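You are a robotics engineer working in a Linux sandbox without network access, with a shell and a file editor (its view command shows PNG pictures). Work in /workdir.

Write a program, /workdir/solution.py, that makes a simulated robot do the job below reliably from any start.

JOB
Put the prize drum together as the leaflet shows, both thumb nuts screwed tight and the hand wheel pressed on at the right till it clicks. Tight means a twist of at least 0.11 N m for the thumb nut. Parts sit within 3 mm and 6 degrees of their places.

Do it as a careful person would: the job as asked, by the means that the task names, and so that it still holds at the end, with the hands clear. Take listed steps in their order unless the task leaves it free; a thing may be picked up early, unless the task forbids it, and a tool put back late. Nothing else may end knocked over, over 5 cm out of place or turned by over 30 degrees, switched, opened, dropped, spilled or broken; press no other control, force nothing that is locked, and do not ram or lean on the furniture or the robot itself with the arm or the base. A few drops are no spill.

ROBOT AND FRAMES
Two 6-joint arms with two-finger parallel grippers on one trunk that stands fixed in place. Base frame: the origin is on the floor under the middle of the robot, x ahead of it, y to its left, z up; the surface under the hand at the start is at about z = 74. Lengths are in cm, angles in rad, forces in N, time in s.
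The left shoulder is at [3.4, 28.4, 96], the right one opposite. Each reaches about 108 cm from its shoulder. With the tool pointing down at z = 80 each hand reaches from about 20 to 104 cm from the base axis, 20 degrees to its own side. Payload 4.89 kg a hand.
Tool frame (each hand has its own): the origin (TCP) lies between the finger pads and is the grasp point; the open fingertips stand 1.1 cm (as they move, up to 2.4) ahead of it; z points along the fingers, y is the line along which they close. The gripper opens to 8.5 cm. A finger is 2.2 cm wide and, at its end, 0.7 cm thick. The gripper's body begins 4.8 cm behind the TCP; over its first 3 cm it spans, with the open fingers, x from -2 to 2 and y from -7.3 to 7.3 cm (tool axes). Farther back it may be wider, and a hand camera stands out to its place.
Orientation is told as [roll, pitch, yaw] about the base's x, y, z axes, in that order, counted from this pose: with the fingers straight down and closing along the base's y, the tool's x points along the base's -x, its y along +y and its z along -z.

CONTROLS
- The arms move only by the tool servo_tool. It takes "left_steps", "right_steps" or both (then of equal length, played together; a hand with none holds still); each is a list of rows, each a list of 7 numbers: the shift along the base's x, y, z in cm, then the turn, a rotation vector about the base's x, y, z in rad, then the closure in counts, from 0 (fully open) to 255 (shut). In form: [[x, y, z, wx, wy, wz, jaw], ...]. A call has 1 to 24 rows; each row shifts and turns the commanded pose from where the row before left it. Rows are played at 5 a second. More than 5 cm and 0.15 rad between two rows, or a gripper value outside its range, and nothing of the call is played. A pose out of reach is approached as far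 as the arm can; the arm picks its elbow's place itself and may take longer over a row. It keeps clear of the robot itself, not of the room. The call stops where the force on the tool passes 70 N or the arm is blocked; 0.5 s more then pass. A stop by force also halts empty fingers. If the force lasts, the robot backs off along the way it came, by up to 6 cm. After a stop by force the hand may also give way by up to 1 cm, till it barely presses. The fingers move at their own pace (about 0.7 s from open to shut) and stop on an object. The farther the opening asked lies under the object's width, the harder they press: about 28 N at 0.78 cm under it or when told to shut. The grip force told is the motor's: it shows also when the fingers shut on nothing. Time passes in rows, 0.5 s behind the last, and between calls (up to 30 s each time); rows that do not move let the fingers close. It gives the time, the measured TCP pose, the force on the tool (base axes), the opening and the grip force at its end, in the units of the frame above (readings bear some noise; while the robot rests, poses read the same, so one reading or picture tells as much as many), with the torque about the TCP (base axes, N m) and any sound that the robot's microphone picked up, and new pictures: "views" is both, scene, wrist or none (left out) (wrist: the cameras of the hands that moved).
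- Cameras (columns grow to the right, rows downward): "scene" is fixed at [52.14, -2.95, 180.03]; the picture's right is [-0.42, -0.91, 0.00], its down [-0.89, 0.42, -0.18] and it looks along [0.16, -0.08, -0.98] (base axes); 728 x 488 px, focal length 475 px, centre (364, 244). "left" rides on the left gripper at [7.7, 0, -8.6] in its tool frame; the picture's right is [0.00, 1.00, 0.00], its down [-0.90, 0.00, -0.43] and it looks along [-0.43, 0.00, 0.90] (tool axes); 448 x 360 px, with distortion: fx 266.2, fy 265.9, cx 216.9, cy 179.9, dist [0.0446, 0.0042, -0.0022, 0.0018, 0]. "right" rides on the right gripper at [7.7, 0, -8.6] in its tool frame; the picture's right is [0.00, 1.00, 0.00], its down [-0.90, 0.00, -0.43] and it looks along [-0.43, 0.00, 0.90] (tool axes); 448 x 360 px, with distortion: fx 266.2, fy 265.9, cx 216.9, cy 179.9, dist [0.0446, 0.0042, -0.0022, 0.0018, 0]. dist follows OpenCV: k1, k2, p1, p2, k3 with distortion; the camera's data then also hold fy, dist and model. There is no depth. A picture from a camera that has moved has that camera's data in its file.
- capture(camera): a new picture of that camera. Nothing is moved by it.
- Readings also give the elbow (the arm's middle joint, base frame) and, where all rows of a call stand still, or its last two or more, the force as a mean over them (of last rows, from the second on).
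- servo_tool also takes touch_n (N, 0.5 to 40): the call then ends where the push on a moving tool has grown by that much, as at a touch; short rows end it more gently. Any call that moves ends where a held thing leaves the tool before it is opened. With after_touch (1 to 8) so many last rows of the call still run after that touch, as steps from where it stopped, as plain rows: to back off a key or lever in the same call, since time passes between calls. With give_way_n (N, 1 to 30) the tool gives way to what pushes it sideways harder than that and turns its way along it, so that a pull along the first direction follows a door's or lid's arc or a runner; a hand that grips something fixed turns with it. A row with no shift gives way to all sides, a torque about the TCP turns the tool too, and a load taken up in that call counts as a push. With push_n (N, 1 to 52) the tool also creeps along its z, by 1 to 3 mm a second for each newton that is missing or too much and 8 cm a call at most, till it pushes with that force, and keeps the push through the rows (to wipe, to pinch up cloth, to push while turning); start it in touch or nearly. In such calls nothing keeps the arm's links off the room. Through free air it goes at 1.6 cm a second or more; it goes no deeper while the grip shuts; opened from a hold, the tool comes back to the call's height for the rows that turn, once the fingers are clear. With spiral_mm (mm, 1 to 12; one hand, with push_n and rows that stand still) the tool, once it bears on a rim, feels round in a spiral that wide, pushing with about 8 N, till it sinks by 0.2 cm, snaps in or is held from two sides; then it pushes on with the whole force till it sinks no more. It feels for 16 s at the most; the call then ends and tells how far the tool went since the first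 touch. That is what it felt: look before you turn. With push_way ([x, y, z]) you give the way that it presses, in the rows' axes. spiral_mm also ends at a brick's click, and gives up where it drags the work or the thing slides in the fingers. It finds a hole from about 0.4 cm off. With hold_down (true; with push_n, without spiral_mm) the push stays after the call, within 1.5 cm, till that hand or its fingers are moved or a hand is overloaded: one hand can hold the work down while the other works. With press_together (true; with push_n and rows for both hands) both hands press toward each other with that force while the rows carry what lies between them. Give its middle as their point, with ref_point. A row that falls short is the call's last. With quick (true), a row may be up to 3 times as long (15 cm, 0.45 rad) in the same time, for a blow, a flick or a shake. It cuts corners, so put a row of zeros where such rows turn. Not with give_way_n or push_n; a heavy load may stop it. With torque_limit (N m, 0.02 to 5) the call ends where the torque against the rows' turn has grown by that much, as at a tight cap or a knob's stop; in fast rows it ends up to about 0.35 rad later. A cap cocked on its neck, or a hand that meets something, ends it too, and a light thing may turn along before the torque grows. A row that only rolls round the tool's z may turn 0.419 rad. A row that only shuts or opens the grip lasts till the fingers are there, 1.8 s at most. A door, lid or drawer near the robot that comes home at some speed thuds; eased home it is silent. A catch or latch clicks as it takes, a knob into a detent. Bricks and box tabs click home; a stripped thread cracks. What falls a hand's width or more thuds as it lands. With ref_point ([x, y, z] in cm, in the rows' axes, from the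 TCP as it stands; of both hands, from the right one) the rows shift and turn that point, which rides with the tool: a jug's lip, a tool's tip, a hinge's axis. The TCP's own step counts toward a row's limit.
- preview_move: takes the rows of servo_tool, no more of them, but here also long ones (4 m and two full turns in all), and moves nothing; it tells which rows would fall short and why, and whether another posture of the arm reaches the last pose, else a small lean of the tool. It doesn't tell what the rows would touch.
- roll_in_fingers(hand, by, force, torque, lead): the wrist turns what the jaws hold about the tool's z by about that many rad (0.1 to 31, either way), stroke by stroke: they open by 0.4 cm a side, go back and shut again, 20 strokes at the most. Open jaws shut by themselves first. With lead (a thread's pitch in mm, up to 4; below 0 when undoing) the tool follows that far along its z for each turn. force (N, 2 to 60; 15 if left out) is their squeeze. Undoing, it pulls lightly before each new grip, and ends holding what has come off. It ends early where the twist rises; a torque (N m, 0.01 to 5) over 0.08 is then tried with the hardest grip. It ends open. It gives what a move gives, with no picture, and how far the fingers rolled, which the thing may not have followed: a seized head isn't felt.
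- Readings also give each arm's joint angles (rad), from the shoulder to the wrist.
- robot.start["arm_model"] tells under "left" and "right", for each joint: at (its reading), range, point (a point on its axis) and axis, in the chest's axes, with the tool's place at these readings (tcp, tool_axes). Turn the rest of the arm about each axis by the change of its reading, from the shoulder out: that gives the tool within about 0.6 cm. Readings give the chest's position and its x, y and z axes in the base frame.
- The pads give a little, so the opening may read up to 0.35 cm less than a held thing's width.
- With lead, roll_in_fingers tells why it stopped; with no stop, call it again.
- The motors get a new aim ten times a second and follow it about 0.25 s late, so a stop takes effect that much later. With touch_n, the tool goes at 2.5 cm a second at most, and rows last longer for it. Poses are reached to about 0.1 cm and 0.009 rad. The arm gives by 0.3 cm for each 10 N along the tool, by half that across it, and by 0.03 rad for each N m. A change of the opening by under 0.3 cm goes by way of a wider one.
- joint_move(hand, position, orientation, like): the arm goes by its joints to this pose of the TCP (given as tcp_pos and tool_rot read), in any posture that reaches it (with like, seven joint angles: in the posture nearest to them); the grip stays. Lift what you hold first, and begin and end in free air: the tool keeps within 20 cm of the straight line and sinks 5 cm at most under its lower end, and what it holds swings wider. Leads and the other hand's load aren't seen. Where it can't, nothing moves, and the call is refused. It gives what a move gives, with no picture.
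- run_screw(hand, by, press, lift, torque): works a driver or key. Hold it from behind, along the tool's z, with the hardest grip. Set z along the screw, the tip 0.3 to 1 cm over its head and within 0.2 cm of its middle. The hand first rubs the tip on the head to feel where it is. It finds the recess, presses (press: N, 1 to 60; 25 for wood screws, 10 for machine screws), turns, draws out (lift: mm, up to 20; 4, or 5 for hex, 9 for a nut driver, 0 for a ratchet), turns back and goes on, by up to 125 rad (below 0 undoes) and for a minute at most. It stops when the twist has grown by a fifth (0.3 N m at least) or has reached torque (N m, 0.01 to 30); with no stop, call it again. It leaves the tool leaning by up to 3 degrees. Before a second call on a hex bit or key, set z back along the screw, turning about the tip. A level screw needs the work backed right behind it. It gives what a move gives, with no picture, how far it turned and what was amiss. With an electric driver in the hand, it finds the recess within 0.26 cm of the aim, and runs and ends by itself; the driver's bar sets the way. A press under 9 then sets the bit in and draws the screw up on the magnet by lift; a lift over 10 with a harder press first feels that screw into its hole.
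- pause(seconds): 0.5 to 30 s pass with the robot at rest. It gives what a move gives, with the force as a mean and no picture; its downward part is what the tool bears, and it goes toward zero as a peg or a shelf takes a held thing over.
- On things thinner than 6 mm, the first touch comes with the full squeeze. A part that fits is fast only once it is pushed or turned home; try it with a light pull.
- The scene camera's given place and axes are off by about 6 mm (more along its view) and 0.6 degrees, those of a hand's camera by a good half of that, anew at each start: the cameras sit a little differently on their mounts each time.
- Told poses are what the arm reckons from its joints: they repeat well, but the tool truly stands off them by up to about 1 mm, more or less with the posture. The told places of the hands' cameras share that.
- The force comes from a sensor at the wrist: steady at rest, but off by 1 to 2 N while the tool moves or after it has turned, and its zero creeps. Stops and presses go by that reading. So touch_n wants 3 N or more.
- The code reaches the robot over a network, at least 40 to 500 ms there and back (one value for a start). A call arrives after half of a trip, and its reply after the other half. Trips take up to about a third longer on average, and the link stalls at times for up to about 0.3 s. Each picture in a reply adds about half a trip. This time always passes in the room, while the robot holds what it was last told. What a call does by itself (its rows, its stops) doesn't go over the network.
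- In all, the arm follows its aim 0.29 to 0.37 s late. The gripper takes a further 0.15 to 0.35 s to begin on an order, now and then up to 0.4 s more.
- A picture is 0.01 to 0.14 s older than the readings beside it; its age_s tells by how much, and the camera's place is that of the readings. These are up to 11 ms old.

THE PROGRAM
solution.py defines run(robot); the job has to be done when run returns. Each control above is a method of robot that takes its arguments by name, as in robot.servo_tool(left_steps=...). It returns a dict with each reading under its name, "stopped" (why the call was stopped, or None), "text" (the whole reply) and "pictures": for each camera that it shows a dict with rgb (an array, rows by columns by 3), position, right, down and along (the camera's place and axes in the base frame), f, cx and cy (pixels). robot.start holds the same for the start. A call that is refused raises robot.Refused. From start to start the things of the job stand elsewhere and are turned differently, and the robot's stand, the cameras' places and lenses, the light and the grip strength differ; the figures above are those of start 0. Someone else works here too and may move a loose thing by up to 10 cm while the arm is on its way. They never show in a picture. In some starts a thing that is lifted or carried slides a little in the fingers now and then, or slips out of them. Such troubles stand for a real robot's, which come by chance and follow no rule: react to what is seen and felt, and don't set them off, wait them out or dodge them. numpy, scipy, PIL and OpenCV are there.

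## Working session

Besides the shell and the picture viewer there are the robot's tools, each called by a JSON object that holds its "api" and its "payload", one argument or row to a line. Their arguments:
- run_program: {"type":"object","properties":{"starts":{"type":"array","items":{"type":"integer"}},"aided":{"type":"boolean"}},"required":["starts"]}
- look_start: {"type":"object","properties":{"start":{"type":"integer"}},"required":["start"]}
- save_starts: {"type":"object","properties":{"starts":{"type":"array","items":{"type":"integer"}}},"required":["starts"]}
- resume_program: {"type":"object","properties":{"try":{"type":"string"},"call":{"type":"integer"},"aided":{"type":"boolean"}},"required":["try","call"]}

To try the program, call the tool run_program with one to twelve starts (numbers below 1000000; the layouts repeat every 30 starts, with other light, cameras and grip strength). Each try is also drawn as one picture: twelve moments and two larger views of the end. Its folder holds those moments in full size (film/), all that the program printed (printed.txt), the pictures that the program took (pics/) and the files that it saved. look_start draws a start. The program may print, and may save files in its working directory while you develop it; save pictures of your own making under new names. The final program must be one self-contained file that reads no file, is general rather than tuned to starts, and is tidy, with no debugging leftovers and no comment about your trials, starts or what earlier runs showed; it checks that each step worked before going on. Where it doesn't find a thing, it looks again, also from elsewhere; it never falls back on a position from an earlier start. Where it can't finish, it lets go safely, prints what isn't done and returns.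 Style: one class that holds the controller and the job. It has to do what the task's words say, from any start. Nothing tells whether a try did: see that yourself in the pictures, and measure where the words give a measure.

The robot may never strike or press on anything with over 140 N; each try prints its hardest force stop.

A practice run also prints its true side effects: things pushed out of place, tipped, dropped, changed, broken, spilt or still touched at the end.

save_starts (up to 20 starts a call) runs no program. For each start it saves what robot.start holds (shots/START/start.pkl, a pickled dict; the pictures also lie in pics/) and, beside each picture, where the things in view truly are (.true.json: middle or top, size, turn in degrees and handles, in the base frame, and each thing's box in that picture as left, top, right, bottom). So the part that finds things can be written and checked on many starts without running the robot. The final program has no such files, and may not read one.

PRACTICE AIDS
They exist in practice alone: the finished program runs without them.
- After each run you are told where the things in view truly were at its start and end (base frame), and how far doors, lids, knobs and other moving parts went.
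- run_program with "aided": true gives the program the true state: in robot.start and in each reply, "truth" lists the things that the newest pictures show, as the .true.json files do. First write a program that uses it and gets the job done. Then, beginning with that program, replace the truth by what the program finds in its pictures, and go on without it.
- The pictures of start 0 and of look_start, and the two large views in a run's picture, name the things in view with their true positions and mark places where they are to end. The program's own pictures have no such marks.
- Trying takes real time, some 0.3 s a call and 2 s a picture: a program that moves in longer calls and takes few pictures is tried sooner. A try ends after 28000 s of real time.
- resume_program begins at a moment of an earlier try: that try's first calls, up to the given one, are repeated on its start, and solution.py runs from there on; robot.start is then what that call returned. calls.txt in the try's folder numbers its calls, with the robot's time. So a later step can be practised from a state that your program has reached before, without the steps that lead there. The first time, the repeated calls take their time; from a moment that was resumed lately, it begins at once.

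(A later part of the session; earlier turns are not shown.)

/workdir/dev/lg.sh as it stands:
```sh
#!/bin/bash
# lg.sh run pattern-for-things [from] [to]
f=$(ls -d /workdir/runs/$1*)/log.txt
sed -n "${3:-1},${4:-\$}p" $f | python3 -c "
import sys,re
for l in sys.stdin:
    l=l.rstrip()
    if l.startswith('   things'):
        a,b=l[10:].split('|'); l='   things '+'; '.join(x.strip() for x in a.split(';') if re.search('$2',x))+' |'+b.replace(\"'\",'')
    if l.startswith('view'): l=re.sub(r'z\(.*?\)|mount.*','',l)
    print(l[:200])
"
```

{"api": "run_program", "payload": {
  "starts": [132,133,134,135,136,137,138,140],
  "aided": true
}}

```text
start 132: the program ran to its end; ended at 1060 s after 409 calls; force stops 0; side effects: none; picture: runs/026_start132/film.png
truly, at the start (base frame, cm): drum base middle [73.3, -13.0, 75.4], turned -73.0 degrees; drum post middle [71.6, 12.4, 80.9], turned 7.0 degrees; drum post middle [80.6, 13.5, 80.9], turned 7.0 degrees; prize drum middle [78.6, -43.2, 79.6], turned 143.0 degrees; catch dish middle [90.7, 8.4, 75.1], turned 25.0 degrees; thumb nut middle [102.8, 26.8, 74.9], turned -108.0 degrees; thumb nut middle [78.2, 19.2, 75.7], turned 168.0 degrees; hand wheel middle [65.6, -44.4, 76.2], turned 26.0 degrees; drum wheel tray middle [74.1, -42.4, 74.7], turned -92.0 degrees; drum post tray middle [73.4, 18.2, 75.2], turned -83.0 degrees
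truly, at the end (base frame, cm): drum base middle [73.3, -13.0, 75.4], turned -73.0 degrees; drum post middle [78.2, -18.6, 80.9], turned -73.0 degrees; drum post middle [74.2, -5.6, 80.9], turned -73.0 degrees; prize drum middle [76.5, -13.2, 85.3], turned 17.0 degrees; catch dish middle [68.4, -14.5, 77.3], turned -75.0 degrees; thumb nut middle [102.8, 26.8, 74.9], turned -108.0 degrees; thumb nut middle [78.2, 19.2, 75.7], turned 168.0 degrees; drum wheel tray middle [74.1, -42.4, 74.7], turned -92.0 degrees; drum post tray middle [73.4, 18.2, 75.2], turned -83.0 degrees; prize drum leaflet middle [109.0, -15.3, 87.3], turned -99.0 degrees
Setback with the dish in the recess: the fingers met something on their way to the dish.
Setback with the dish in the recess: the dish is no longer between the fingers.
recovered dish after 2
Setback with the right post in its socket: the post is no longer between the fingers.
recovered post after 1
Setback with the drum in the posts' slots: the drum is no longer between the fingers.
recovered drum after 1
CUT OFF by the dev hook

start 133: the program ran to its end; ended at 814 s after 238 calls; force stops 0; side effects: none; picture: runs/026_start133/film.png
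truly, at the start (base frame, cm): drum base middle [65.5, -12.7, 75.4], turned 102.0 degrees; drum post middle [64.7, 10.6, 80.9], turned -5.0 degrees; drum post middle [73.7, 9.7, 80.9], turned -5.0 degrees; prize drum middle [69.6, -46.4, 79.6], turned 156.0 degrees; catch dish middle [60.6, 25.2, 75.9], turned -157.0 degrees; thumb nut middle [77.0, 22.3, 75.7], turned 131.0 degrees; thumb nut middle [69.5, 24.8, 75.7], turned -77.0 degrees; hand wheel middle [51.1, -49.0, 75.4], turned -44.0 degrees; drum wheel tray middle [65.1, -46.0, 74.7], turned -87.0 degrees; drum post tray middle [67.8, 15.8, 75.2], turned -95.0 degrees; prize drum leaflet middle [97.0, -11.5, 87.3], turned -96.0 degrees
truly, at the end (base frame, cm): drum base middle [65.5, -12.7, 75.4], turned 102.0 degrees; drum post middle [61.2, -6.6, 80.9], turned 102.0 degrees; drum post middle [72.1, 9.4, 81.8], turned -6.0 degrees; prize drum middle [69.6, -46.4, 79.6], turned 156.0 degrees; catch dish middle [70.6, -11.6, 77.3], turned -154.0 degrees; thumb nut middle [77.0, 22.3, 75.7], turned 131.0 degrees; thumb nut middle [69.5, 24.8, 75.7], turned -77.0 degrees; hand wheel middle [51.1, -49.0, 75.4], turned -44.0 degrees
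Setback with the dish in the recess: the dish is no longer between the fingers.
recovered dish after 1
Setback with the right post in its socket: the post is no longer between the fingers.
recovered post after 1
Giving up: no post is to be seen on the table.
Not done: the left post in its socket, the drum in the posts' slots, the right thumb nut screwed tight, the left thumb nut screwed tight, the hand wheel pressed on.

start 134: the program ran to its end; ended at 1157 s after 476 calls; force stops 0; side effects: none; picture: runs/026_start134/film.png
truly, at the start (base frame, cm): drum base middle [67.0, -11.0, 75.4], turned -82.0 degrees; drum post middle [65.9, 13.8, 80.9], turned -2.0 degrees; drum post middle [74.8, 13.4, 80.9], turned -2.0 degrees; prize drum middle [73.2, -44.9, 79.6], turned 156.0 degrees; catch dish middle [84.1, 18.9, 75.1], turned 11.0 degrees; thumb nut middle [74.0, 18.4, 75.7], turned 136.0 degrees; thumb nut middle [62.4, 29.9, 75.7], turned 17.0 degrees; hand wheel middle [78.9, -27.8, 75.4], turned -1.0 degrees; drum post tray middle [68.6, 19.2, 75.2], turned -92.0 degrees; drum wheel tray middle [68.6, -44.5, 74.7], turned -88.0 degrees
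truly, at the end (base frame, cm): drum base middle [67.0, -11.0, 75.4], turned -82.0 degrees; drum post middle [70.9, -17.4, 80.9], turned 98.0 degrees; drum post middle [69.0, -3.8, 81.0], turned -82.0 degrees; prize drum middle [70.1, -11.5, 85.3], turned 8.0 degrees; catch dish middle [61.9, -11.8, 77.3], turned 3.0 degrees; thumb nut middle [70.9, -17.4, 87.0], turned 151.0 degrees; thumb nut middle [69.0, -3.7, 87.0], turned -13.0 degrees; hand wheel middle [71.4, -20.7, 85.3], turned -172.0 degrees
Setback with the dish in the recess: the dish is no longer between the fingers.
recovered dish after 1
Setback with the drum in the posts' slots: the drum is no longer between the fingers.
recovered drum after 1
Setback with the hand wheel pressed on: the wheel is no longer between the fingers.
recovered wheel after 1
The prize drum is put together.

start 135: the program ran to its end; ended at 1496 s after 710 calls; force stops 0; side effects: none; picture: runs/026_start135/film.png
truly, at the start (base frame, cm): drum base middle [72.9, -11.8, 75.4], turned 67.0 degrees; drum post middle [61.1, 11.0, 80.9], turned 8.0 degrees; drum post middle [70.0, 12.2, 80.9], turned 8.0 degrees; prize drum middle [71.0, -46.7, 79.6], turned 147.0 degrees; catch dish middle [81.1, 25.5, 75.1], turned 22.0 degrees; thumb nut middle [69.1, 17.0, 75.7], turned -81.0 degrees; thumb nut middle [63.0, 16.1, 75.7], turned 108.0 degrees; drum wheel tray middle [66.5, -46.4, 74.7], turned -87.0 degrees; drum post tray middle [62.8, 16.8, 75.2], turned -82.0 degrees; prize drum leaflet middle [97.7, -11.6, 87.3], turned -90.0 degrees
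truly, at the end (base frame, cm): drum base middle [72.9, -11.8, 75.4], turned 67.0 degrees; drum post middle [67.5, -16.8, 80.9], turned -113.0 degrees; drum post middle [72.9, -4.3, 80.9], turned 67.0 degrees; prize drum middle [70.6, -9.5, 85.3], turned 157.0 degrees; catch dish middle [77.7, -13.8, 77.3], turned 31.0 degrees; thumb nut middle [72.9, -4.4, 87.0], turned -82.0 degrees; thumb nut middle [67.5, -16.8, 87.0], turned 118.0 degrees; hand wheel middle [59.7, -50.8, 76.2], turned -144.0 degrees; prize drum leaflet middle [97.7, -11.6, 87.3], turned -90.0 degrees; drum wheel tray middle [66.5, -46.4, 74.7], turned -87.0 degrees; drum post tray middle [62.8, 16.8, 75.2], turned -82.0 degrees
Setback with the dish in the recess: the dish is no longer between the fingers.
recovered dish after 1
Setback with the drum in the posts' slots: the drum is no longer between the fingers.
recovered drum after 1
Setback with the left thumb nut screwed tight: the nut is no longer between the fingers.
Setback with the left thumb nut screwed tight: the nut does not go into its place.
recovered nut after 2
CUT OFF by the dev hook

start 136: the program ran to its end; ended at 794 s after 300 calls; force stops 0; side effects: none; picture: runs/026_start136/film.png
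truly, at the start (base frame, cm): drum base middle [74.8, -5.0, 75.4], turned 17.0 degrees; drum post middle [69.2, 19.0, 80.9], turned 0.0 degrees; drum post middle [78.2, 18.9, 80.9], turned 0.0 degrees; prize drum middle [78.2, -41.2, 79.6], turned 153.0 degrees; catch dish middle [63.5, 30.6, 75.9], turned 72.0 degrees; thumb nut middle [82.0, 26.3, 75.7], turned -50.0 degrees; thumb nut middle [77.5, 14.0, 75.7], turned -96.0 degrees; hand wheel middle [80.7, -22.6, 75.4], turned -31.0 degrees; drum post tray middle [71.7, 24.5, 75.2], turned -90.0 degrees
truly, at the end (base frame, cm): drum base middle [74.8, -5.0, 75.4], turned 17.0 degrees; drum post middle [67.5, -4.1, 80.9], turned 17.0 degrees; drum post middle [80.5, -0.2, 80.9], turned 17.0 degrees; prize drum middle [75.1, -1.8, 85.3], turned -73.0 degrees; catch dish middle [76.4, -10.0, 77.3], turned 74.0 degrees; thumb nut middle [82.0, 26.3, 75.7], turned -50.0 degrees; thumb nut middle [77.5, 14.0, 75.7], turned -96.0 degrees; hand wheel middle [80.7, -22.6, 75.4], turned -31.0 degrees; drum post tray middle [71.7, 24.5, 75.2], turned -90.0 degrees; prize drum leaflet middle [107.4, -7.8, 87.3], turned -101.0 degrees; drum wheel tray middle [73.7, -40.6, 74.7], turned -90.0 degrees
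Setback with the right post in its socket: the post is no longer between the fingers.
recovered post after 1
Setback with the left post in its socket: the post is no longer between the fingers.
recovered post after 1
Setback with the drum in the posts' slots: the drum is no longer between the fingers.
recovered drum after 1
CUT OFF by the dev hook

start 137: the program ran to its end; ended at 1349 s after 553 calls; force stops 0; side effects: none; picture: runs/026_start137/film.png
truly, at the start (base frame, cm): drum base middle [77.7, -5.6, 75.4], turned -25.0 degrees; drum post middle [67.8, 17.9, 80.9], turned -1.0 degrees; drum post middle [76.8, 17.7, 80.9], turned -1.0 degrees; prize drum middle [73.2, -39.1, 79.6], turned 149.0 degrees; catch dish middle [58.4, 0.1, 75.1], turned -25.0 degrees; thumb nut middle [86.5, 24.7, 74.9], turned 162.0 degrees; thumb nut middle [72.4, 32.2, 75.7], turned 54.0 degrees; hand wheel middle [67.2, -24.1, 75.4], turned 179.0 degrees; drum wheel tray middle [68.8, -38.0, 74.7], turned -96.0 degrees; drum post tray middle [70.4, 23.4, 75.2], turned -91.0 degrees; prize drum leaflet middle [103.1, -8.1, 87.3], turned -86.0 degrees
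truly, at the end (base frame, cm): drum base middle [77.7, -5.6, 75.4], turned -25.0 degrees; drum post middle [72.8, 0.0, 80.9], turned -24.0 degrees; prize drum middle [79.9, -3.3, 85.3], turned 65.0 degrees; catch dish middle [75.5, -10.3, 77.3], turned -101.0 degrees; thumb nut middle [72.8, 0.0, 87.0], turned 170.0 degrees; thumb nut middle [85.1, -5.7, 87.0], turned -9.0 degrees
Setback with the dish in the recess: the dish is no longer between the fingers.
recovered dish after 1
Setback with the drum in the posts' slots: the drum is no longer between the fingers.
recovered drum after 1
Setback with the hand wheel pressed on: the wheel is no longer between the fingers.
Giving up: no wheel is to be seen on the table.
Not done: the hand wheel pressed on.

start 138: the program ran to its end; ended at 996 s after 405 calls; force stops 0; side effects: drum nut0 on the floor; picture: runs/026_start138/film.png
truly, at the start (base frame, cm): drum base middle [75.4, -23.0, 75.4], turned -176.0 degrees; drum post middle [70.5, 8.0, 80.9], turned -2.0 degrees; drum post middle [79.5, 7.7, 80.9], turned -2.0 degrees; prize drum middle [78.3, -51.1, 79.6], turned 147.0 degrees; catch dish middle [60.9, -6.4, 75.1], turned 42.0 degrees; thumb nut middle [80.1, -4.7, 74.9], turned -23.0 degrees; thumb nut middle [64.3, 7.5, 75.7], turned 161.0 degrees; hand wheel middle [63.8, -54.5, 76.2], turned -5.0 degrees; drum post tray middle [73.2, 13.4, 75.2], turned -92.0 degrees; drum wheel tray middle [73.8, -50.9, 74.7], turned -86.0 degrees
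truly, at the end (base frame, cm): drum base middle [75.4, -23.0, 75.4], turned -176.0 degrees; drum post middle [82.4, -25.5, 80.9], turned 4.0 degrees; drum post middle [68.9, -26.5, 80.9], turned 5.0 degrees; prize drum middle [74.7, -26.0, 85.3], turned -86.0 degrees; catch dish middle [75.0, -17.9, 77.3], turned 52.0 degrees; thumb nut middle [68.9, -26.5, 87.0], turned 159.0 degrees; hand wheel middle [63.8, -54.5, 76.2], turned -5.0 degrees; drum wheel tray middle [73.8, -50.9, 74.7], turned -86.0 degrees; prize drum leaflet middle [108.8, -18.5, 87.3], turned -84.0 degrees; drum post tray middle [73.2, 13.4, 75.2], turned -92.0 degrees
Setback with the dish in the recess: the dish is no longer between the fingers.
recovered dish after 1
Setback with the right post in its socket: the post is no longer between the fingers.
recovered post after 1
Setback with the left post in its socket: the post lies where no hand can take it.
Setback with the right thumb nut screwed tight: the nut is no longer between the fingers.
recovered nut after 1
CUT OFF by the dev hook

start 140: the program ran to its end; ended at 1517 s after 496 calls; force stops 0; side effects: drum post0 on the floor; picture: runs/026_start140/film.png
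truly, at the start (base frame, cm): drum base middle [70.6, -9.3, 75.4], turned 21.0 degrees; drum post middle [61.7, 12.9, 80.9], turned -3.0 degrees; drum post middle [70.7, 12.4, 80.9], turned -3.0 degrees; prize drum middle [70.8, -45.1, 79.6], turned 140.0 degrees; catch dish middle [54.0, 9.4, 75.9], turned -57.0 degrees; thumb nut middle [74.0, 21.2, 75.7], turned 151.0 degrees; thumb nut middle [61.8, 25.8, 75.7], turned -171.0 degrees; hand wheel middle [57.3, -34.5, 76.2], turned -48.0 degrees; drum post tray middle [64.5, 18.2, 75.2], turned -93.0 degrees; drum wheel tray middle [66.6, -43.4, 74.7], turned -106.0 degrees
truly, at the end (base frame, cm): drum base middle [70.6, -9.3, 75.4], turned 21.0 degrees; drum post middle [28.8, 23.3, 0.8], turned -113.0 degrees; drum post middle [75.9, -4.1, 80.9], turned -160.0 degrees; prize drum middle [70.8, -45.1, 79.6], turned 140.0 degrees; catch dish middle [72.5, -14.2, 77.3], turned -52.0 degrees; thumb nut middle [74.0, 21.2, 75.7], turned 151.0 degrees; thumb nut middle [61.8, 25.8, 75.7], turned -171.0 degrees; hand wheel middle [57.3, -34.5, 76.2], turned -48.0 degrees
Setback with the right post in its socket: the post is no longer between the fingers.
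Setback with the right post in its socket: the post does not sit as it should between the fingers.
Setback with the right post in its socket: the post does not sit as it should between the fingers.
recovered post after 3
Setback with the left post in its socket: the post is not where it was.
Setback with the left post in its socket: the post lies where no hand can take it.
Giving up: no post is to be seen on the table.
Not done: the left post in its socket, the drum in the posts' slots, the right thumb nut screwed tight, the left thumb nut screwed tight, the hand wheel pressed on.
```

```bash
cd /workdir; f=runs/026_start140/log.txt; n=$(grep -n 'DROP' $f | head -1 | cut -d: -f1); dev/lg.sh 026_start140 post $((n-3)) $((n+95)) | grep -v 'rejected\|refind base\|refind sits\|things  |' | sed 's/; dish.*//; s/; drum.*//' | cut -c1-160
```

```text
  plan post 0.2 left 2.2 (70.79 12.39 84.09)z(-0.00 -0.00 -1.00)y176
  plan post 0.3 left 2.2 (61.81 12.81 84.09)z(0.00 -0.00 -1.00)y177
    c64 l 5 (70.82 12.40 84.02) F(0.3 0.4 0.6) w 3.75
DROP post (77.68 -1.08 90.66)z(-0.00 -0.00 -1.00)y-163
!! call c71 the post is no longer between the fingers
view 12 scene c74 t210
   things post(77.3 -5.7 77.9) r90/0 y5 m0.81 s0.86; post(61.7 10.5 80.8) r0/0 y174 m0.41 s0.63 | missing []
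view 13 right c79 t244 (69.48 -44.27 101.50)y-180 
view 14 right c84 t273 (72.57 -11.63 101.57)y135 
   things post(77.0 -5.0 77.9) r90/0 y4 m0.93 s0.79 | missing []
view 15 left c93 t305 (66.75 17.31 101.55)y180 
   things post(61.8 12.8 80.8) r0/0 y177 m0.71 s0.71 | missing []
   truth base(70.6 -9.3 75.4) t0; post(61.7 12.9 80.9) t0; post(77.0 -5.1 77.9) t90
view 16 left c98 t317 (75.94 -1.25 98.25)y-90 
  sits post False
=== mount post c98 t317 cpu 139
  plan post 5.6 right 1.6 (77.26 -8.98 79.54)z(-0.03 0.50 -0.87)y-86
  plan post 0.8 left 1.6 (61.77 12.83 84.09)z(-0.00 -0.00 -1.00)y-93
view 17 left c102 t324 (61.80 12.85 91.09)y-94 
   things post(61.8 12.9 80.8) r0/0 y177 m0.83 s0.71 | missing []
  plan post 5.6 right 1.6 (77.26 -8.98 79.54)z(-0.03 0.50 -0.87)y-86
  plan post 0.3 left 1.6 (61.76 12.92 84.10)z(0.00 0.00 -1.00)y-93
    c107 l 5 (61.74 12.94 84.08) F(-0.3 0.1 0.4) w 3.25
view 18 left c120 t357 (76.88 -6.45 87.59)y110
   refind load (76.95 -6.54 78.85)z(0.00 -0.01 1.00)y20 moved (-0.00 0.12 -0.60) (0.3 -0.2 -0.0) m0.88 s0.68 L119
    c124 l 12 (76.03 -3.90 86.55) F(-2.1 0.5 4.1) w 1.6 stopped in row 9 (left hand): touch
  push post False (75.95 -4.03 83.58)z(0.01 -0.01 -1.00)y110 err (0.08 0.13 2.97)
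view 19 left c129 t371 (76.86 -6.33 87.03)y110
   refind load (77.37 -7.78 77.70)z(0.00 0.00 1.00)y20 moved (0.01 1.35 0.60) (-0.0 -0.0 0.0) m0.77 s0.52 L105
view 20 left c133 t376 (76.29 -5.11 87.68)y110
   refind load (76.81 -6.45 78.33)z(0.01 -0.01 1.00)y20 moved (0.02 -0.00 0.01) (0.3 -0.0 -0.0) m0.64 s0.41 L111
    c137 l 12 (75.44 -2.90 86.58) F(0.2 -0.5 1.6) w 1.6 stopped in row 11 (left hand): touch
  push post False (75.41 -2.83 84.12)z(0.01 -0.01 -1.00)y110 err (0.06 -0.06 2.99)
view 21 left c145 t393 (76.32 -5.21 87.58)y111
   refind load (76.91 -6.66 78.22)z(-0.00 0.00 1.00)y20 moved (0.00 0.01 0.02) (0.0 -0.0 -0.0) m0.72 s0.39 L110
!! measure_load c145 the post does not sit as it should between the fingers
    c153 l 3 (56.19 -22.04 82.96) F(0.1 -0.4 -0.1) w 1.6
    c154 l 3 (56.15 -22.02 81.78) F(0.0 -0.3 -0.7) w 1.6
view 22 scene c165 t434
   things post(77.3 -5.5 77.9) r90/0 y5 m0.80 s0.87 | missing [post]
view 23 right c167 t460 (69.55 -44.21 101.53)y180 
view 24 right c172 t482 (72.55 -11.73 101.55)y135 
   things post(53.7 -17.7 75.1) r90/0 y-150 m1.24 s0.87; post(77.0 -4.9 77.9) r90/0 y4 m0.98 s0.86 | missing []
view 25 left c179 t509 (66.85 17.39 101.51)y-180 
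   truth base(70.6 -9.3 75.4) t0; post(53.5 -17.4 75.1) t90; post(77.0 -5.0 77.9) t90
view 26 left c183 t518 (76.00 -1.16 98.21)y-90 
  sits post False
=== mount post c183 t518 cpu 191
  plan post 5.4 left 1.6 (51.76 -14.31 76.74)z(0.25 -0.43 -0.87)y120
  plan post 5.9 right 1.6 (77.25 -8.82 79.54)z(-0.03 0.50 -0.87)y94
view 27 left c189 t532 (50.06 -11.24 82.78)y120 
   things post(53.8 -17.8 75.1) r90/0 y-150 m1.13 s0.80 | missing []
  plan post 4.5 left 1.6 (51.84 -14.40 76.76)z(0.25 -0.44 -0.86)y120
  plan post 5.9 right 1.6 (77.25 -8.82 79.54)z(-0.03 0.50 -0.87)y94
    c194 l 5 (51.85 -14.43 76.76) F(0.5 -0.2 0.4) w 3.16
view 28 left c204 t564 (74.99 -1.40 88.25)y-70
   refind load (75.63 -2.93 78.75)z(-0.01 0.00 1.00)y20 moved (0.02 -0.26 -0.34) (0.5 -0.2 0.2) m0.98 s0.80 L222
    c208 l 12 (75.43 -2.54 84.98) F(0.4 -1.2 22.1) w 1.6
    c209 l 12 (75.45 -2.57 83.21) F(0.5 -1.7 22.1) w 1.6
  push post False (75.49 -2.53 84.31)z(0.30 -0.81 -0.51)y-69 err (0.01 -0.07 3.08)
view 29 left c216 t589 (75.02 -1.32 87.73)y-69
   refind load (75.45 -2.50 78.08)z(-0.04 0.10 0.99)y20 moved (-0.02 1.08 -0.70) (5.8 -0.0 -0.0) m0.21 s0.18 L185
!! measure_load c216 the post does not sit as it should between the fingers
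    c224 l 3 (57.01 18.92 83.90) F(0.4 -0.5 0.1) w 1.6
    c225 l 3 (57.05 18.90 82.82) F(0.7 0.0 -0.4) w 1.6
    c227 l  (62.22 21.94 86.43) F(0.2 -0.1 -0.8) w 3.19 heard: thud
view 30 scene c230 t622
```

```bash
cd /workdir && ls && cat build.sh && wc -l src/*.py && cat src/g_job.py
```

```text
__pycache__
build.sh
dev
pics
runs
shots
solution.py
src
start0
v
#!/bin/bash
cd /workdir
if [ "$1" = final ]; then cat src/[a-g]_*.py > solution.py; else cat src/[a-g]_*.py dev/debug.py > solution.py; fi
python -m py_compile solution.py && wc -l solution.py
   75 src/a_head.py
   63 src/b_shapes.py
  121 src/c_parts.py
  182 src/d_vision.py
  204 src/e_find.py
  210 src/f_arm.py
  645 src/g_job.py
 1500 total


# ---------------------------------------------------------------------------- the job

ATTEMPTS = 8
NUT_TORQUE = 0.15


class DrumAssembly:
    """Holds the robot, what it knows of the things on the table, and the job.

    A step that goes wrong raises RuntimeError and is begun anew; a thing that is nowhere to be found
    raises LookupError and ends the job.
    """

    def __init__(self, robot):
        self.robot = robot
        self.readings = robot.start
        self.heard = []
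        self.picture_numbers = itertools.count(1)
        self.jaws = dict.fromkeys(HANDS, 0)
        self.pad_views = {hand: [] for hand in HANDS}
        self.mounts = dict.fromkeys(HANDS, CAMERA_MOUNT)
        self.casts = {name: wood_cast(picture["rgb"].astype(np.float32))
                      for name, picture in robot.start["pictures"].items()}
        self.models = dict(MODELS)
        self.expected = {kind: KINDS[kind]["count"] for kind in KINDS}
        self.things = []
        self.load = None
        self.refuted = []
        self.last_grasp, self.failed_grasps = None, []
        self.done = {}

    # ------------------------------------------------------------------ moving

    def call(self, control, **arguments):
        """Uses one of the robot's controls and tells why it stopped early, if it did."""
        try:
            self.readings = getattr(self.robot, control)(**arguments)
        except self.robot.Refused as refusal:
            raise RuntimeError(f"the robot refused a move: {refusal}")
        self.heard += [line for line in self.readings["text"].splitlines() if line.startswith("heard")]
        if self.load and abs(self.width(self.load["hand"]) - self.load["width"]) > 0.7:
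            kind, self.load = self.load["kind"], None
            raise RuntimeError(f"the {kind} is no longer between the fingers")
        return self.readings["stopped"]

    def tool(self, hand):
        axes = Rotation.from_euler("xyz", self.readings[hand + "_tool_rot"]).as_matrix() @ DOWN
        return pose(self.readings[hand + "_tcp_pos"], axes)

    def width(self, hand):
        return self.readings[hand + "_gripper_width"]

    def is_at(self, hand, goal, shift, twist):
        step = step_between(self.tool(hand), goal)
        return np.linalg.norm(step[:3]) < shift and np.linalg.norm(step[3:]) < twist

    def play(self, hand, steps, **options):
        """Plays shifts and turns of a hand and tells why they were stopped, if they were."""
        rows = [[*map(float, step), self.jaws[hand]] for step in steps]
        for first in range(0, len(rows), 24):
            stopped = self.call("servo_tool", **{hand + "_steps": rows[first:first + 24]}, **options)
            if stopped:
                return stopped
        return None

    def follow(self, hand, path, pace, **options):
        """Moves a hand through these poses by at most this many cm a row."""
        steps = []
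        for a, b in zip([self.tool(hand), *path], path):
            step = step_between(a, b)
            count = math.ceil(max(np.linalg.norm(step[:3]) / pace, np.linalg.norm(step[3:]) / 0.14, 1e-9))
            steps += [step / count] * count
        return self.play(hand, steps, **options)

    def move(self, hand, goal, pace=2.0):
        """Moves a hand straight to a pose through free air."""
        for _ in range(3):
            if self.is_at(hand, goal, 0.035, 0.005):
                return
            if self.follow(hand, [goal], pace):
                raise RuntimeError(f"the {hand} hand was stopped on its way")
        if not self.is_at(hand, goal, 0.6, 0.06):
            raise RuntimeError(f"the {hand} hand fell short of its aim")

    def travel(self, hand, goal):
        """Moves a hand to a pose over whatever lies between, with the other hand parked."""
        for other in HANDS:
            if other != hand and goal is not PARKED[hand]:
                self.park(other)
        spheres, shunned = hand_spheres(self.width(hand)), []
        if self.load:
            corners = corners_of(MODELS[self.load["kind"]]["solids"])
            corners = apply(self.load["held"], corners[::1 + len(corners) // 60])
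            spheres = np.vstack([spheres, np.hstack([corners, np.tile([0, 1], (len(corners), 1))])])
        elif not self.is_at(hand, goal, 6.0, math.pi):
            shunned = [CLUTTER]
        if not self.is_at(hand, goal, 1.5, 0.15):
            if self.follow(hand, route(hand, self.tool(hand), goal, spheres, self.scenery(), shunned), 4.0):
                raise RuntimeError(f"the {hand} hand was stopped on its way")
        self.move(hand, goal)

    def park(self, hand):
        if not self.is_at(hand, PARKED[hand], 2.0, 0.2):
            self.travel(hand, PARKED[hand])

    def set_jaws(self, hand, width):
        self.jaws[hand] = int(np.clip((OPEN - width) * 30, 0, 255))
        self.play(hand, np.zeros((1, 6)))

    def reach_for(self, hand, tool, width, kind):
        """From the stand-off, brings the fingers round a part of this width and shuts them on it."""
        self.set_jaws(hand, width + SLACK)
        self.move(hand, tool @ pose(-STAND_OFF * Z))
        if self.follow(hand, [tool], 0.4, touch_n=5):
            raise RuntimeError(f"the fingers met something on their way to the {kind}")
        self.move(hand, tool)
        self.set_jaws(hand, 0)
        if abs(self.width(hand) - width) > 0.55:
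            raise RuntimeError(f"the fingers missed the {kind}")

    def withdraw(self, hand):
        """Opens the fingers a little, draws the hand back along them and opens them wide."""
        if self.jaws[hand] == 255:
            self.set_jaws(hand, self.width(hand) + SLACK)
        self.move(hand, self.tool(hand) @ pose(-STAND_OFF * Z))
        self.set_jaws(hand, OPEN)

    # ------------------------------------------------------------------ seeing

    def known(self, kind):
        return [thing for thing in self.things if thing["kind"] == kind and not thing.get("gone")]

    def scenery(self, without=None):
        return [(thing["frame"], thing["model"]["solids"]) for thing in self.things if thing is not without]

    def screened(self, view, without=None):
        return dict(view, screens=view["screens"] + self.scenery(without))

    def view_of(self, camera, reply):
        """A picture with its camera's pose and lens, its colours and its edges."""
        picture = reply["pictures"][camera]
        rgb = picture["rgb"].astype(np.float32)
        view = dict(tints(rgb, self.casts[camera]), rgb=rgb, edges=edge_field(rgb), screens=[],
                    number=next(self.picture_numbers),
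                    camera=pose(picture["position"], along(np.array(picture["along"]), np.array(picture["right"]))),
                    focal=np.array([picture["f"], picture.get("fy", picture["f"])]),
                    centre=np.array([picture["cx"], picture["cy"]]), dist=np.array(picture.get("dist", np.zeros(5))))
        if camera in HANDS:
            tool, width = self.tool(camera), self.width(camera)
            if width > OPEN - 0.1 and len(self.pad_views[camera]) < 8:
                self.pad_views[camera].append(view)
                self.mounts[camera] = calibrate(self.pad_views[camera])
            view.update(tool=tool, camera=tool @ self.mounts[camera], screens=[(tool, fingers(width))])
        return view

    def look(self, hand):
        self.play(hand, np.zeros((2, 6)), views="wrist")
        return self.view_of(hand, self.readings)

    def easiest(self, tools, width, scenery, extra=0.0):
        """Of these poses for an empty hand, the one that is best reached: its cost, the hand and the pose."""
        costs = np.array([difficulty(hand, tools, width, scenery) + extra + 0.1 * unlike(tools, self.tool(hand))
                          + 0.01 * np.linalg.norm(tools[:, :3, 3] - self.tool(hand)[:3, 3], axis=1) for hand in HANDS])
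        k, best = np.unravel_index(costs.argmin(), costs.shape)
        return costs.min(), HANDS[k], tools[best]

    def look_down(self, place, distance):
        """A picture of a place from the hand that can best take it, or None if neither can."""
        tools = np.array([pose(place, turn(Z * yaw * DEG) @ turn(Y * lean * DEG) @ DOWN)
                          @ pose(distance * unit(np.array([0.33, 0, -0.94])) - CAMERA_MOUNT[:3, 3])
                          for yaw in range(0, 360, 15) for lean in (15, 0, -15)])
        blocked = sum(hidden(place, (tools @ CAMERA_MOUNT)[:, :3, 3], *body) for body in self.scenery())
        cost, hand, tool = self.easiest(tools, OPEN, self.scenery() + [CLUTTER], np.tile([0, 0.2, 1], 24) + 3 * blocked)
        if cost >= BARRED:
            return None
        self.travel(hand, tool)
        return self.look(hand)

    def leads(self, view, kind):
        """Where a view may show a thing that is missing: a place, a radius and the ways it may rest there."""
        rests, radius = KINDS[kind]["rests"], KINDS[kind]["search"]
        leads = [(place, radius, rests) for place in patches(view, kind, self.floors(kind))]
        if kind == "post":
            leads = [(apply(rack["frame"], hole), 1.0, rests[:1])
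                     for rack in self.known("rack") for hole in RACK_HOLES] + leads
        return [lead for lead in leads if kind != "rack" or floor_under(lead[0], self.things) == FELT]

    def floors(self, kind):
        """The things that one of this kind may stand on."""
        return self.known("tray") + self.known("base") if kind in PARTS + ("rack",) else []

    def doubts(self, thing):
        """How often a thing of this kind was sought in vain at this place."""
        return sum(other["kind"] == thing["kind"] and not apart(middle_of(thing), [other]) for other in self.refuted)

    def credit(self, thing):
        return thing["match"] + thing["support"] + 0.5 * thing["close"] - self.doubts(thing)

    def survey(self, view, kinds):
        """Brings what is known of these kinds of things up to date with a view.

        A thing that is not where it was counts as gone, but is kept clear of till it turns up elsewhere.
        """
        for kind in (kind for kind in kinds if self.expected[kind]):
            before, found, gone = [thing for thing in self.things if thing["kind"] == kind], [], []
            self.things = [thing for thing in self.things if thing["kind"] != kind]
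            scene, model, floors = self.screened(view), self.models[kind], self.floors(kind)
            for old in before:
                shown = share_shown(scene, old)
                thing = shown > 0.6 and recognise(scene, kind, model, floors, middle_of(old), 2.5, KINDS[kind]["rests"])
                if thing and convincing(thing, foreseen=True) and apart(middle_of(thing), found):
                    found.append(thing)
                elif shown < 0.85 and not old.get("gone"):
                    found.append(old)
                else:
                    gone.append(dict(old, gone=True))
            sure = sum(thing["close"] and not self.doubts(thing) for thing in found) >= self.expected[kind]
            for place, radius, rests in [] if sure else self.leads(scene, kind):
                thing = apart(place, found) and recognise(scene, kind, model, floors, place, radius, rests)
                if thing and convincing(thing, foreseen=radius <= 1) and apart(middle_of(thing), found):
                    found.append(thing)
            self.things += (sorted(found, key=self.credit, reverse=True) + gone)[:self.expected[kind]]

    def sought(self):
        """The kinds of things to look for.  The leaflet is only kept clear of, so it need be found but once."""
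        return [kind for kind in KINDS if kind != "leaflet" or not self.known(kind)]

    def inspect(self, place):
        view = self.look_down(place, 38.0)
        if view:
            self.survey(view, self.sought())

    def take_stock(self):
        """Finds all things anew in the scene picture, then looks closer at the base and at either side of it."""
        for hand in HANDS:
            self.park(hand)
        self.things = [dict(thing, gone=thing["kind"] in PARTS) for thing in self.things]
        self.survey(self.view_of("scene", self.robot.capture(camera="scene")), self.sought())
        self.comb("base")
        if not self.known("leaflet"):
            self.inspect(self.base()["frame"][:3, 3] + 12 * X + 8 * Z)
        for side in (-1, 0, 1):
            place = self.base()["frame"][:3, 3] + side * 32 * Y
            trays = [tray["frame"][:3, 3] for tray in self.known("tray")]
            self.inspect(next((tray for tray in trays if np.linalg.norm(tray - place) < 16), place))

    def comb(self, kind):
        """Looks at one patch of the table after another till a thing of this kind is known and not in doubt."""
        places = [middle_of(thing) for thing in self.things if thing["kind"] == kind]
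        places += [np.array([x, y, TABLE]) for x in (55, 85) for y in (-60, -35, -10, 15, 35)]
        while places and all(self.doubts(thing) for thing in self.known(kind)):
            self.inspect(places.pop(0))
        if not self.known(kind):
            raise LookupError(f"no {kind} is to be seen on the table")

    def base(self):
        return next(thing for thing in self.things if thing["kind"] == "base")

    def measure_base(self, view):
        """Fits the base, with what is on it, to a close view and gives its pose."""
        base = self.base()
        trials = [turned(base["frame"], Z * yaw * DEG, base["frame"][:3, 3]) for yaw in (-2, 0, 2)]
        start = thing_of(base["model"], base["frame"], (0.5, 0.5, 0.05, 0.003, 0.003, 0.03))
        seen = refind(self.screened(view, base), start, trials, grid(1.2, 0.15), 0.15)
        if seen["support"] < 0.4:
            raise RuntimeError("the base is not where it was")
        base["frame"] = flat(*seen["frame"][:2, 3], TABLE, yaw_of(seen["frame"]))
        return seen["frame"]

    def measure_load(self, view):
        """Fits the held part to a view: it may have slid down between the fingers or turned about them."""
        tool, kind = view["tool"], self.load["kind"]
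        frame, (x, y, z) = tool @ self.load["held"], tool[:3, :3].T
        downs = unit(np.array([self.load["down"], -tool[2, :3]]) * [1, 0, 1])
        across = 0.07 + 0.2 * np.linalg.norm(downs[0] - downs[1])
        start = thing_of(MODELS[kind], frame, (0.05, across, 0.3, 0.02, 0.004, 0.004),
                         tool[:3, :3] @ along(downs.sum(0), Y), apply(inverse(self.load["held"]), Z))
        trials = [turned(frame, y * tilt * DEG, tool[:3, 3] + z) for tilt in range(-30, 31, 3)]
< truncated lines 304-369 >
...    onward = np.minimum(direct, by_spot.min(0))
        total = taking + onward[..., None]
        k, grasp, spin = np.unravel_index(total.argmin(), total.shape)
        spot = None if onward[k, grasp] == direct[k, grasp] else spots[by_spot[:, k, grasp].argmin()]
        return dict(cost=total.min(), thing=thing, hand=HANDS[k], width=GRASPS[kind][grasp][0],
                    tool=tools[grasp, spin], spot=spot)

    def placing(self, frame):
        """The cost and the tool's pose for bringing the held part to this pose, or to one that looks the same."""
        hand = self.load["hand"]
        tools = frame @ SPINS[self.load["kind"]] @ inverse(self.load["held"])
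        costs = (lean_cost(tools, False) + difficulty(hand, tools, self.load["width"] + SLACK, self.scenery())
                 + 0.2 * unlike(tools, self.tool(hand)))
        return costs.min(), tools[costs.argmin()]

    def placing_pose(self, frame):
        cost, tool = self.placing(frame)
        if cost >= BARRED:
            raise RuntimeError(f"the {self.load['kind']} cannot be put there as it is held")
        return tool

    def turning(self, nut):
        """The cost, the hand and the tool's pose for turning a nut that sits at this pose."""
        tools = nut @ SPINS["nut"] @ pose(2.7 * Z, DOWN)
        costs = np.array([sum(difficulty(hand, tools @ flat(0, 0, 0, roll), NUT_WIDTH + SLACK, self.scenery())
                              for roll in (0, 1.3, 2.6)) + 0.2 * unlike(tools, self.tool(hand))
                          + 0.05 * np.linalg.norm(self.tool(hand)[:3, 3] - nut[:3, 3]) for hand in HANDS])
        k, spin = np.unravel_index(costs.argmin(), costs.shape)
        return costs.min(), HANDS[k], tools[spin]

    def haul(self):
        """The shortest clear shift of the base, if it needs one, after which a hand can turn either nut."""
        base = self.base()
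        corners = apply(base["frame"], oblong(20, 17, 1.3))
        rim = np.linspace(corners, np.roll(corners, 1, 0), 30)
        for shift in sorted(grid(12, 1), key=np.linalg.norm):
            margin = 0.7 if shift.any() else 0.2
            if shift.any() and (shift[0] >= 0 or distances(rim + shift, self.scenery(base)).min() < 0.9):
                continue
            if all(self.turning(shifted(base["frame"], shift + margin * X) @ place)[0] < BARRED
                   for _, kind, place, *_ in STEPS if kind == "nut"):
                return shift
        raise RuntimeError("the base cannot be brought within reach")

    # ------------------------------------------------------------------ handling

    def draw_base_near(self):
        """Draws the bare base toward the robot, with the fingertips in its recess, till all of it is within reach."""
        for _ in range(6):
            shift = self.haul()
            if not shift.any():
                return
            floor = self.base()["frame"] @ pose(RECESS)
            tools = floor @ spins(24) @ pose((fingertip(0) + 0.15) * Z, DOWN)
            cost, hand, tool = self.easiest(tools, 0, self.scenery(self.base()))
            if cost >= BARRED:
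                raise RuntimeError("no hand reaches the base's recess")
            self.travel(hand, shifted(tool, STAND_OFF * Z))
            self.set_jaws(hand, 0)
            self.follow(hand, [shifted(tool, -Z)], 0.3, touch_n=4)
            if not self.is_at(hand, tool, 0.4, 0.1):
                raise RuntimeError("the fingertips missed the base's recess")
            pressed = shifted(self.tool(hand), -0.25 * Z)
            self.follow(hand, [pressed, shifted(pressed, shift + 1.25 * unit(shift))], 0.3, touch_n=25)
            self.move(hand, shifted(self.tool(hand), STAND_OFF * Z - 0.5 * unit(shift)))
            self.set_jaws(hand, OPEN)
            self.base()["frame"] = shifted(self.base()["frame"], shift)
            self.inspect(self.base()["frame"][:3, 3])
        raise RuntimeError("the base does not come within reach")

    def approach(self, kind, place):
        """Brings a hand to the stand-off of a loose part that is meant for this place; gives the plan for it."""
        view = None
        for _ in range(6):
            plans = [self.plan(thing, self.base()["frame"] @ place) for thing in self.known(kind)]
            plan = min(plans, key=lambda plan: plan["cost"] + 3 * self.doubts(plan["thing"]))
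            thing, hand, stand_off = plan["thing"], plan["hand"], plan["tool"] @ pose(-STAND_OFF * Z)
            if plan["cost"] >= BARRED:
                self.refuted += self.known(kind)
                raise RuntimeError(f"the {kind} lies where no hand can take it")
            if view and thing["seen_in"] == view["number"] and self.is_at(hand, stand_off, 1.5, 0.3):
                return plan
            self.last_grasp = plan["tool"]
            self.travel(hand, stand_off)
            view = self.look(hand)
            self.survey(view, PARTS)
            if all(other["seen_in"] != view["number"] for other in self.known(kind)):
                self.refuted.append(thing)
                raise RuntimeError(f"the {kind} is not where it was")
        raise RuntimeError(f"the {kind} is not to be seen well from close by")

    def pick_up(self, kind, place):
        """Takes a loose part that is meant for this place on the base; gives the spot of a stop on the way."""
        plan = self.approach(kind, place)
        thing, hand = plan["thing"], plan["hand"]
        self.things = [other for other in self.things if other is not thing]
        self.reach_for(hand, plan["tool"], plan["width"], kind)
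        tool = self.tool(hand)
        self.load = dict(kind=kind, hand=hand, width=plan["width"], held=inverse(tool) @ thing["frame"],
                         down=-tool[2, :3])
        self.move(hand, shifted(tool, 4 * Z), 0.8)
        return plan["spot"]

    def let_go(self):
        hand, self.load = self.load["hand"], None
        self.withdraw(hand)

    def put_down(self, spot, measure=True):
        """Lowers the held part onto a free spot till it touches, and lets go of it."""
        hand = self.load["hand"]
        self.travel(hand, shifted(self.placing_pose(spot["frame"]), 3 * Z))
        if measure:
            self.measure_load(self.look(hand))
        tool = self.placing_pose(spot["frame"])
        self.move(hand, shifted(tool, 2.5 * Z))
        self.follow(hand, [shifted(tool, -1.5 * Z)], 0.12, touch_n=3)
        self.let_go()
        self.things.append(dict(spot, match=1.0, support=1.0, close=True, seen_in=None))

    def line_up(self, place, way_out, depth):
        """Holds the part beside its place and measures both; gives the tool's pose for it there, and the way out."""
        hand, base, measured = self.load["hand"], self.base()["frame"], False
        for _ in range(4):
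            tool, out = self.placing_pose(base @ place), base[:3, :3] @ way_out
            aside = tool[:3, 0] - (tool[:3, 0] @ out) * out
            lookout = shifted(tool, (depth + 1.5) * out - 2.5 * aside)
            if measured and self.is_at(hand, lookout, 1.0, 0.1):
                return tool, out
            self.travel(hand, lookout)
            view = self.look(hand)
            self.measure_load(view)
            base, measured = self.measure_base(view), True
        raise RuntimeError(f"the {self.load['kind']} does not stay in line with its place")

    def is_caught(self, hand):
        """Whether the held nut is on its stud: raised a little, it is then kept from moving sideways."""
        start = self.tool(hand)
        raised = shifted(start, 0.2 * Z)
        self.move(hand, raised)
        caught = self.follow(hand, [raised @ pose(1.1 * Y)], 0.08, touch_n=4)
        self.move(hand, raised, 0.2)
        if caught:
            self.follow(hand, [shifted(start, -1.2 * Z)], 0.08, touch_n=8)
        return bool(caught)

    def push_home(self, tool, out, depth):
        """Tries once to push the held part in till the tool is at this pose; tells whether it went home."""
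        hand, kind = self.load["hand"], self.load["kind"]
        pace, force = (0.06, 5) if kind == "wheel" else (0.08, 12)
        self.move(hand, shifted(tool, (depth + 0.5) * out))
        self.heard, gap = [], depth + 0.3
        for _ in range(5):
            touched = self.follow(hand, [shifted(tool, -1.2 * out)], pace, touch_n=force)
            gap, before = (self.tool(hand) - tool)[:3, 3] @ out, gap
            if kind == "wheel":
                self.play(hand, np.zeros((1, 6)))
                home = any("snap" in sound for sound in self.heard)
            else:
                home = touched and gap < min(0.45 * depth, 0.35)
            if home or not touched or gap > before - 0.05:
                break
        if home or (kind == "nut" and touched and self.is_caught(hand)):
            return True
        self.move(hand, shifted(self.tool(hand), (depth + 1.0 - gap) * out), 0.5)
        return False

    def insert(self, place, way_out, depth):
        """Brings the held part to its place on the base; if it misses, it is aimed anew and tried round the aim."""
        for offset in np.vstack([np.zeros((2, 3)), circle(0.12, 0, 4), circle(0.22, 0, 6)]):
            tool, out = self.line_up(place, way_out, depth)
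            if self.push_home(shifted(tool, along(out, tool[:3, 1]) @ offset), out, depth):
                return
        raise RuntimeError(f"the {self.load['kind']} does not go into its place")

    def tighten(self, place):
        """Screws down the nut that sits on a stud at this place, till the twist has risen; gives the hand used."""
        for measured in (False, True):
            cost, hand, tool = self.turning(self.base()["frame"] @ place)
            if cost >= BARRED:
                raise RuntimeError("no hand can turn the nut")
            self.travel(hand, tool @ pose(-STAND_OFF * Z))
            if not measured:
                self.sits(self.look(hand), "nut", place)
        self.reach_for(hand, tool, NUT_WIDTH, "nut")
        for _ in range(4):
            self.call("roll_in_fingers", hand=hand, by=12, force=20, torque=NUT_TORQUE, lead=1.5)
            tight = "rose to the torque" in self.readings["text"]
            if tight:
                break
        self.set_jaws(hand, NUT_WIDTH + SLACK)
        self.withdraw(hand)
        if not tight:
            raise RuntimeError("the nut does not come tight")
        return hand

    def free_hands(self):
        """Puts down what is held, and opens and withdraws the hands."""
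        if self.load:
            spots = self.free_spots(self.load["kind"], self.scenery())
            try:
                self.put_down(min(spots, key=lambda spot: self.placing(spot["frame"])[0]), measure=False)
            except (RuntimeError, ValueError):
                if self.load:
                    tool = self.tool(self.load["hand"])
                    self.follow(self.load["hand"], [shifted(tool, (TABLE - tool[2, 3]) * Z)], 0.3, touch_n=4)
                    self.let_go()
        for hand in HANDS:
            if self.jaws[hand]:
                self.withdraw(hand)

    # ------------------------------------------------------------------ the steps

    def note_done(self):
        """Brings the base's model and the counts of loose parts into line with the steps that are done."""
        model = MODELS["base"]
        for kind, place in self.done.values():
            model = with_part(model, MOUNTED[kind], place)
            there = middle_of(dict(kind=kind, frame=self.base()["frame"] @ place))
            self.things = [thing for thing in self.things if thing["kind"] != kind or apart(there, [thing])]
        self.models["base"] = self.base()["model"] = model
        for kind in PARTS:
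            self.expected[kind] = KINDS[kind]["count"] - sum(kind == used for used, _ in self.done.values())

    def mount(self, kind, place, way_out, depth):
        """Brings a loose part to its place on the base and checks that it sits there."""
        self.comb(kind)
        for _ in range(4):
            spot = self.pick_up(kind, place)
            if spot is None:
                break
            self.put_down(spot)
        else:
            raise RuntimeError(f"no grasp brings the {kind} to its place")
        hand = self.load["hand"]
        self.insert(place, way_out, depth)
        self.let_go()
        if not (self.sits(self.look(hand), kind, place) or self.is_in_place(kind, place)):
            raise RuntimeError(f"the {kind} does not sit in its place")

    def attempt(self, name, kind, place, way_out, depth, again):
        """Tries one step of the leaflet; after a setback it first sees how things stand."""
        if again:
            self.free_hands()
            self.take_stock()
        if not (again and self.is_in_place(kind, place)):
            if not self.done:
                self.draw_base_near()
            self.mount(kind, place, way_out, depth)
        if kind == "nut":
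            hand, place = self.tighten(place), shifted(place, -NUT_RUN * Z)
            if not (self.sits(self.look(hand), kind, place) or self.is_in_place(kind, place)):
                raise RuntimeError("the nut is not down on its post")
        self.done[name] = kind, place
        self.note_done()

    def work(self, step):
        """Keeps at one step of the leaflet till it is done."""
        self.failed_grasps = []
        for count in range(ATTEMPTS):
            self.last_grasp = None
            try:
                return self.attempt(*step, again=count > 0)
            except RuntimeError as trouble:
                print(f"Setback with {step[0]}: {trouble}.")
                self.failed_grasps += [] if self.last_grasp is None else [self.last_grasp]
        raise LookupError(f"{ATTEMPTS} attempts at one step went wrong")

    def recheck(self, step):
        """Looks again at a part that only lies in its place, and puts it back if it has left it."""
        name, kind, place = step[:3]
        del self.done[name]
        self.note_done()
        if self.is_in_place(kind, place):
            self.done[name] = kind, place
        else:
            self.work(step)

    def run(self):
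        for hand in HANDS:
            self.view_of(hand, self.robot.start)
        self.survey(self.view_of("scene", self.robot.start), ["leaflet"])
        try:
            self.take_stock()
            for step in STEPS:
                self.work(step)
            self.recheck(STEPS[0])
        except (RuntimeError, LookupError) as trouble:
            print(f"Giving up: {trouble}.")
        try:
            self.free_hands()
            for hand in HANDS:
                self.park(hand)
        except RuntimeError as trouble:
            print(f"The hands may not be clear: {trouble}.")
        undone = [name for name, *_ in STEPS if name not in self.done]
        print(f"Not done: {', '.join(undone)}." if undone else "The prize drum is put together.")


def run(robot):
    DrumAssembly(robot).run()
```

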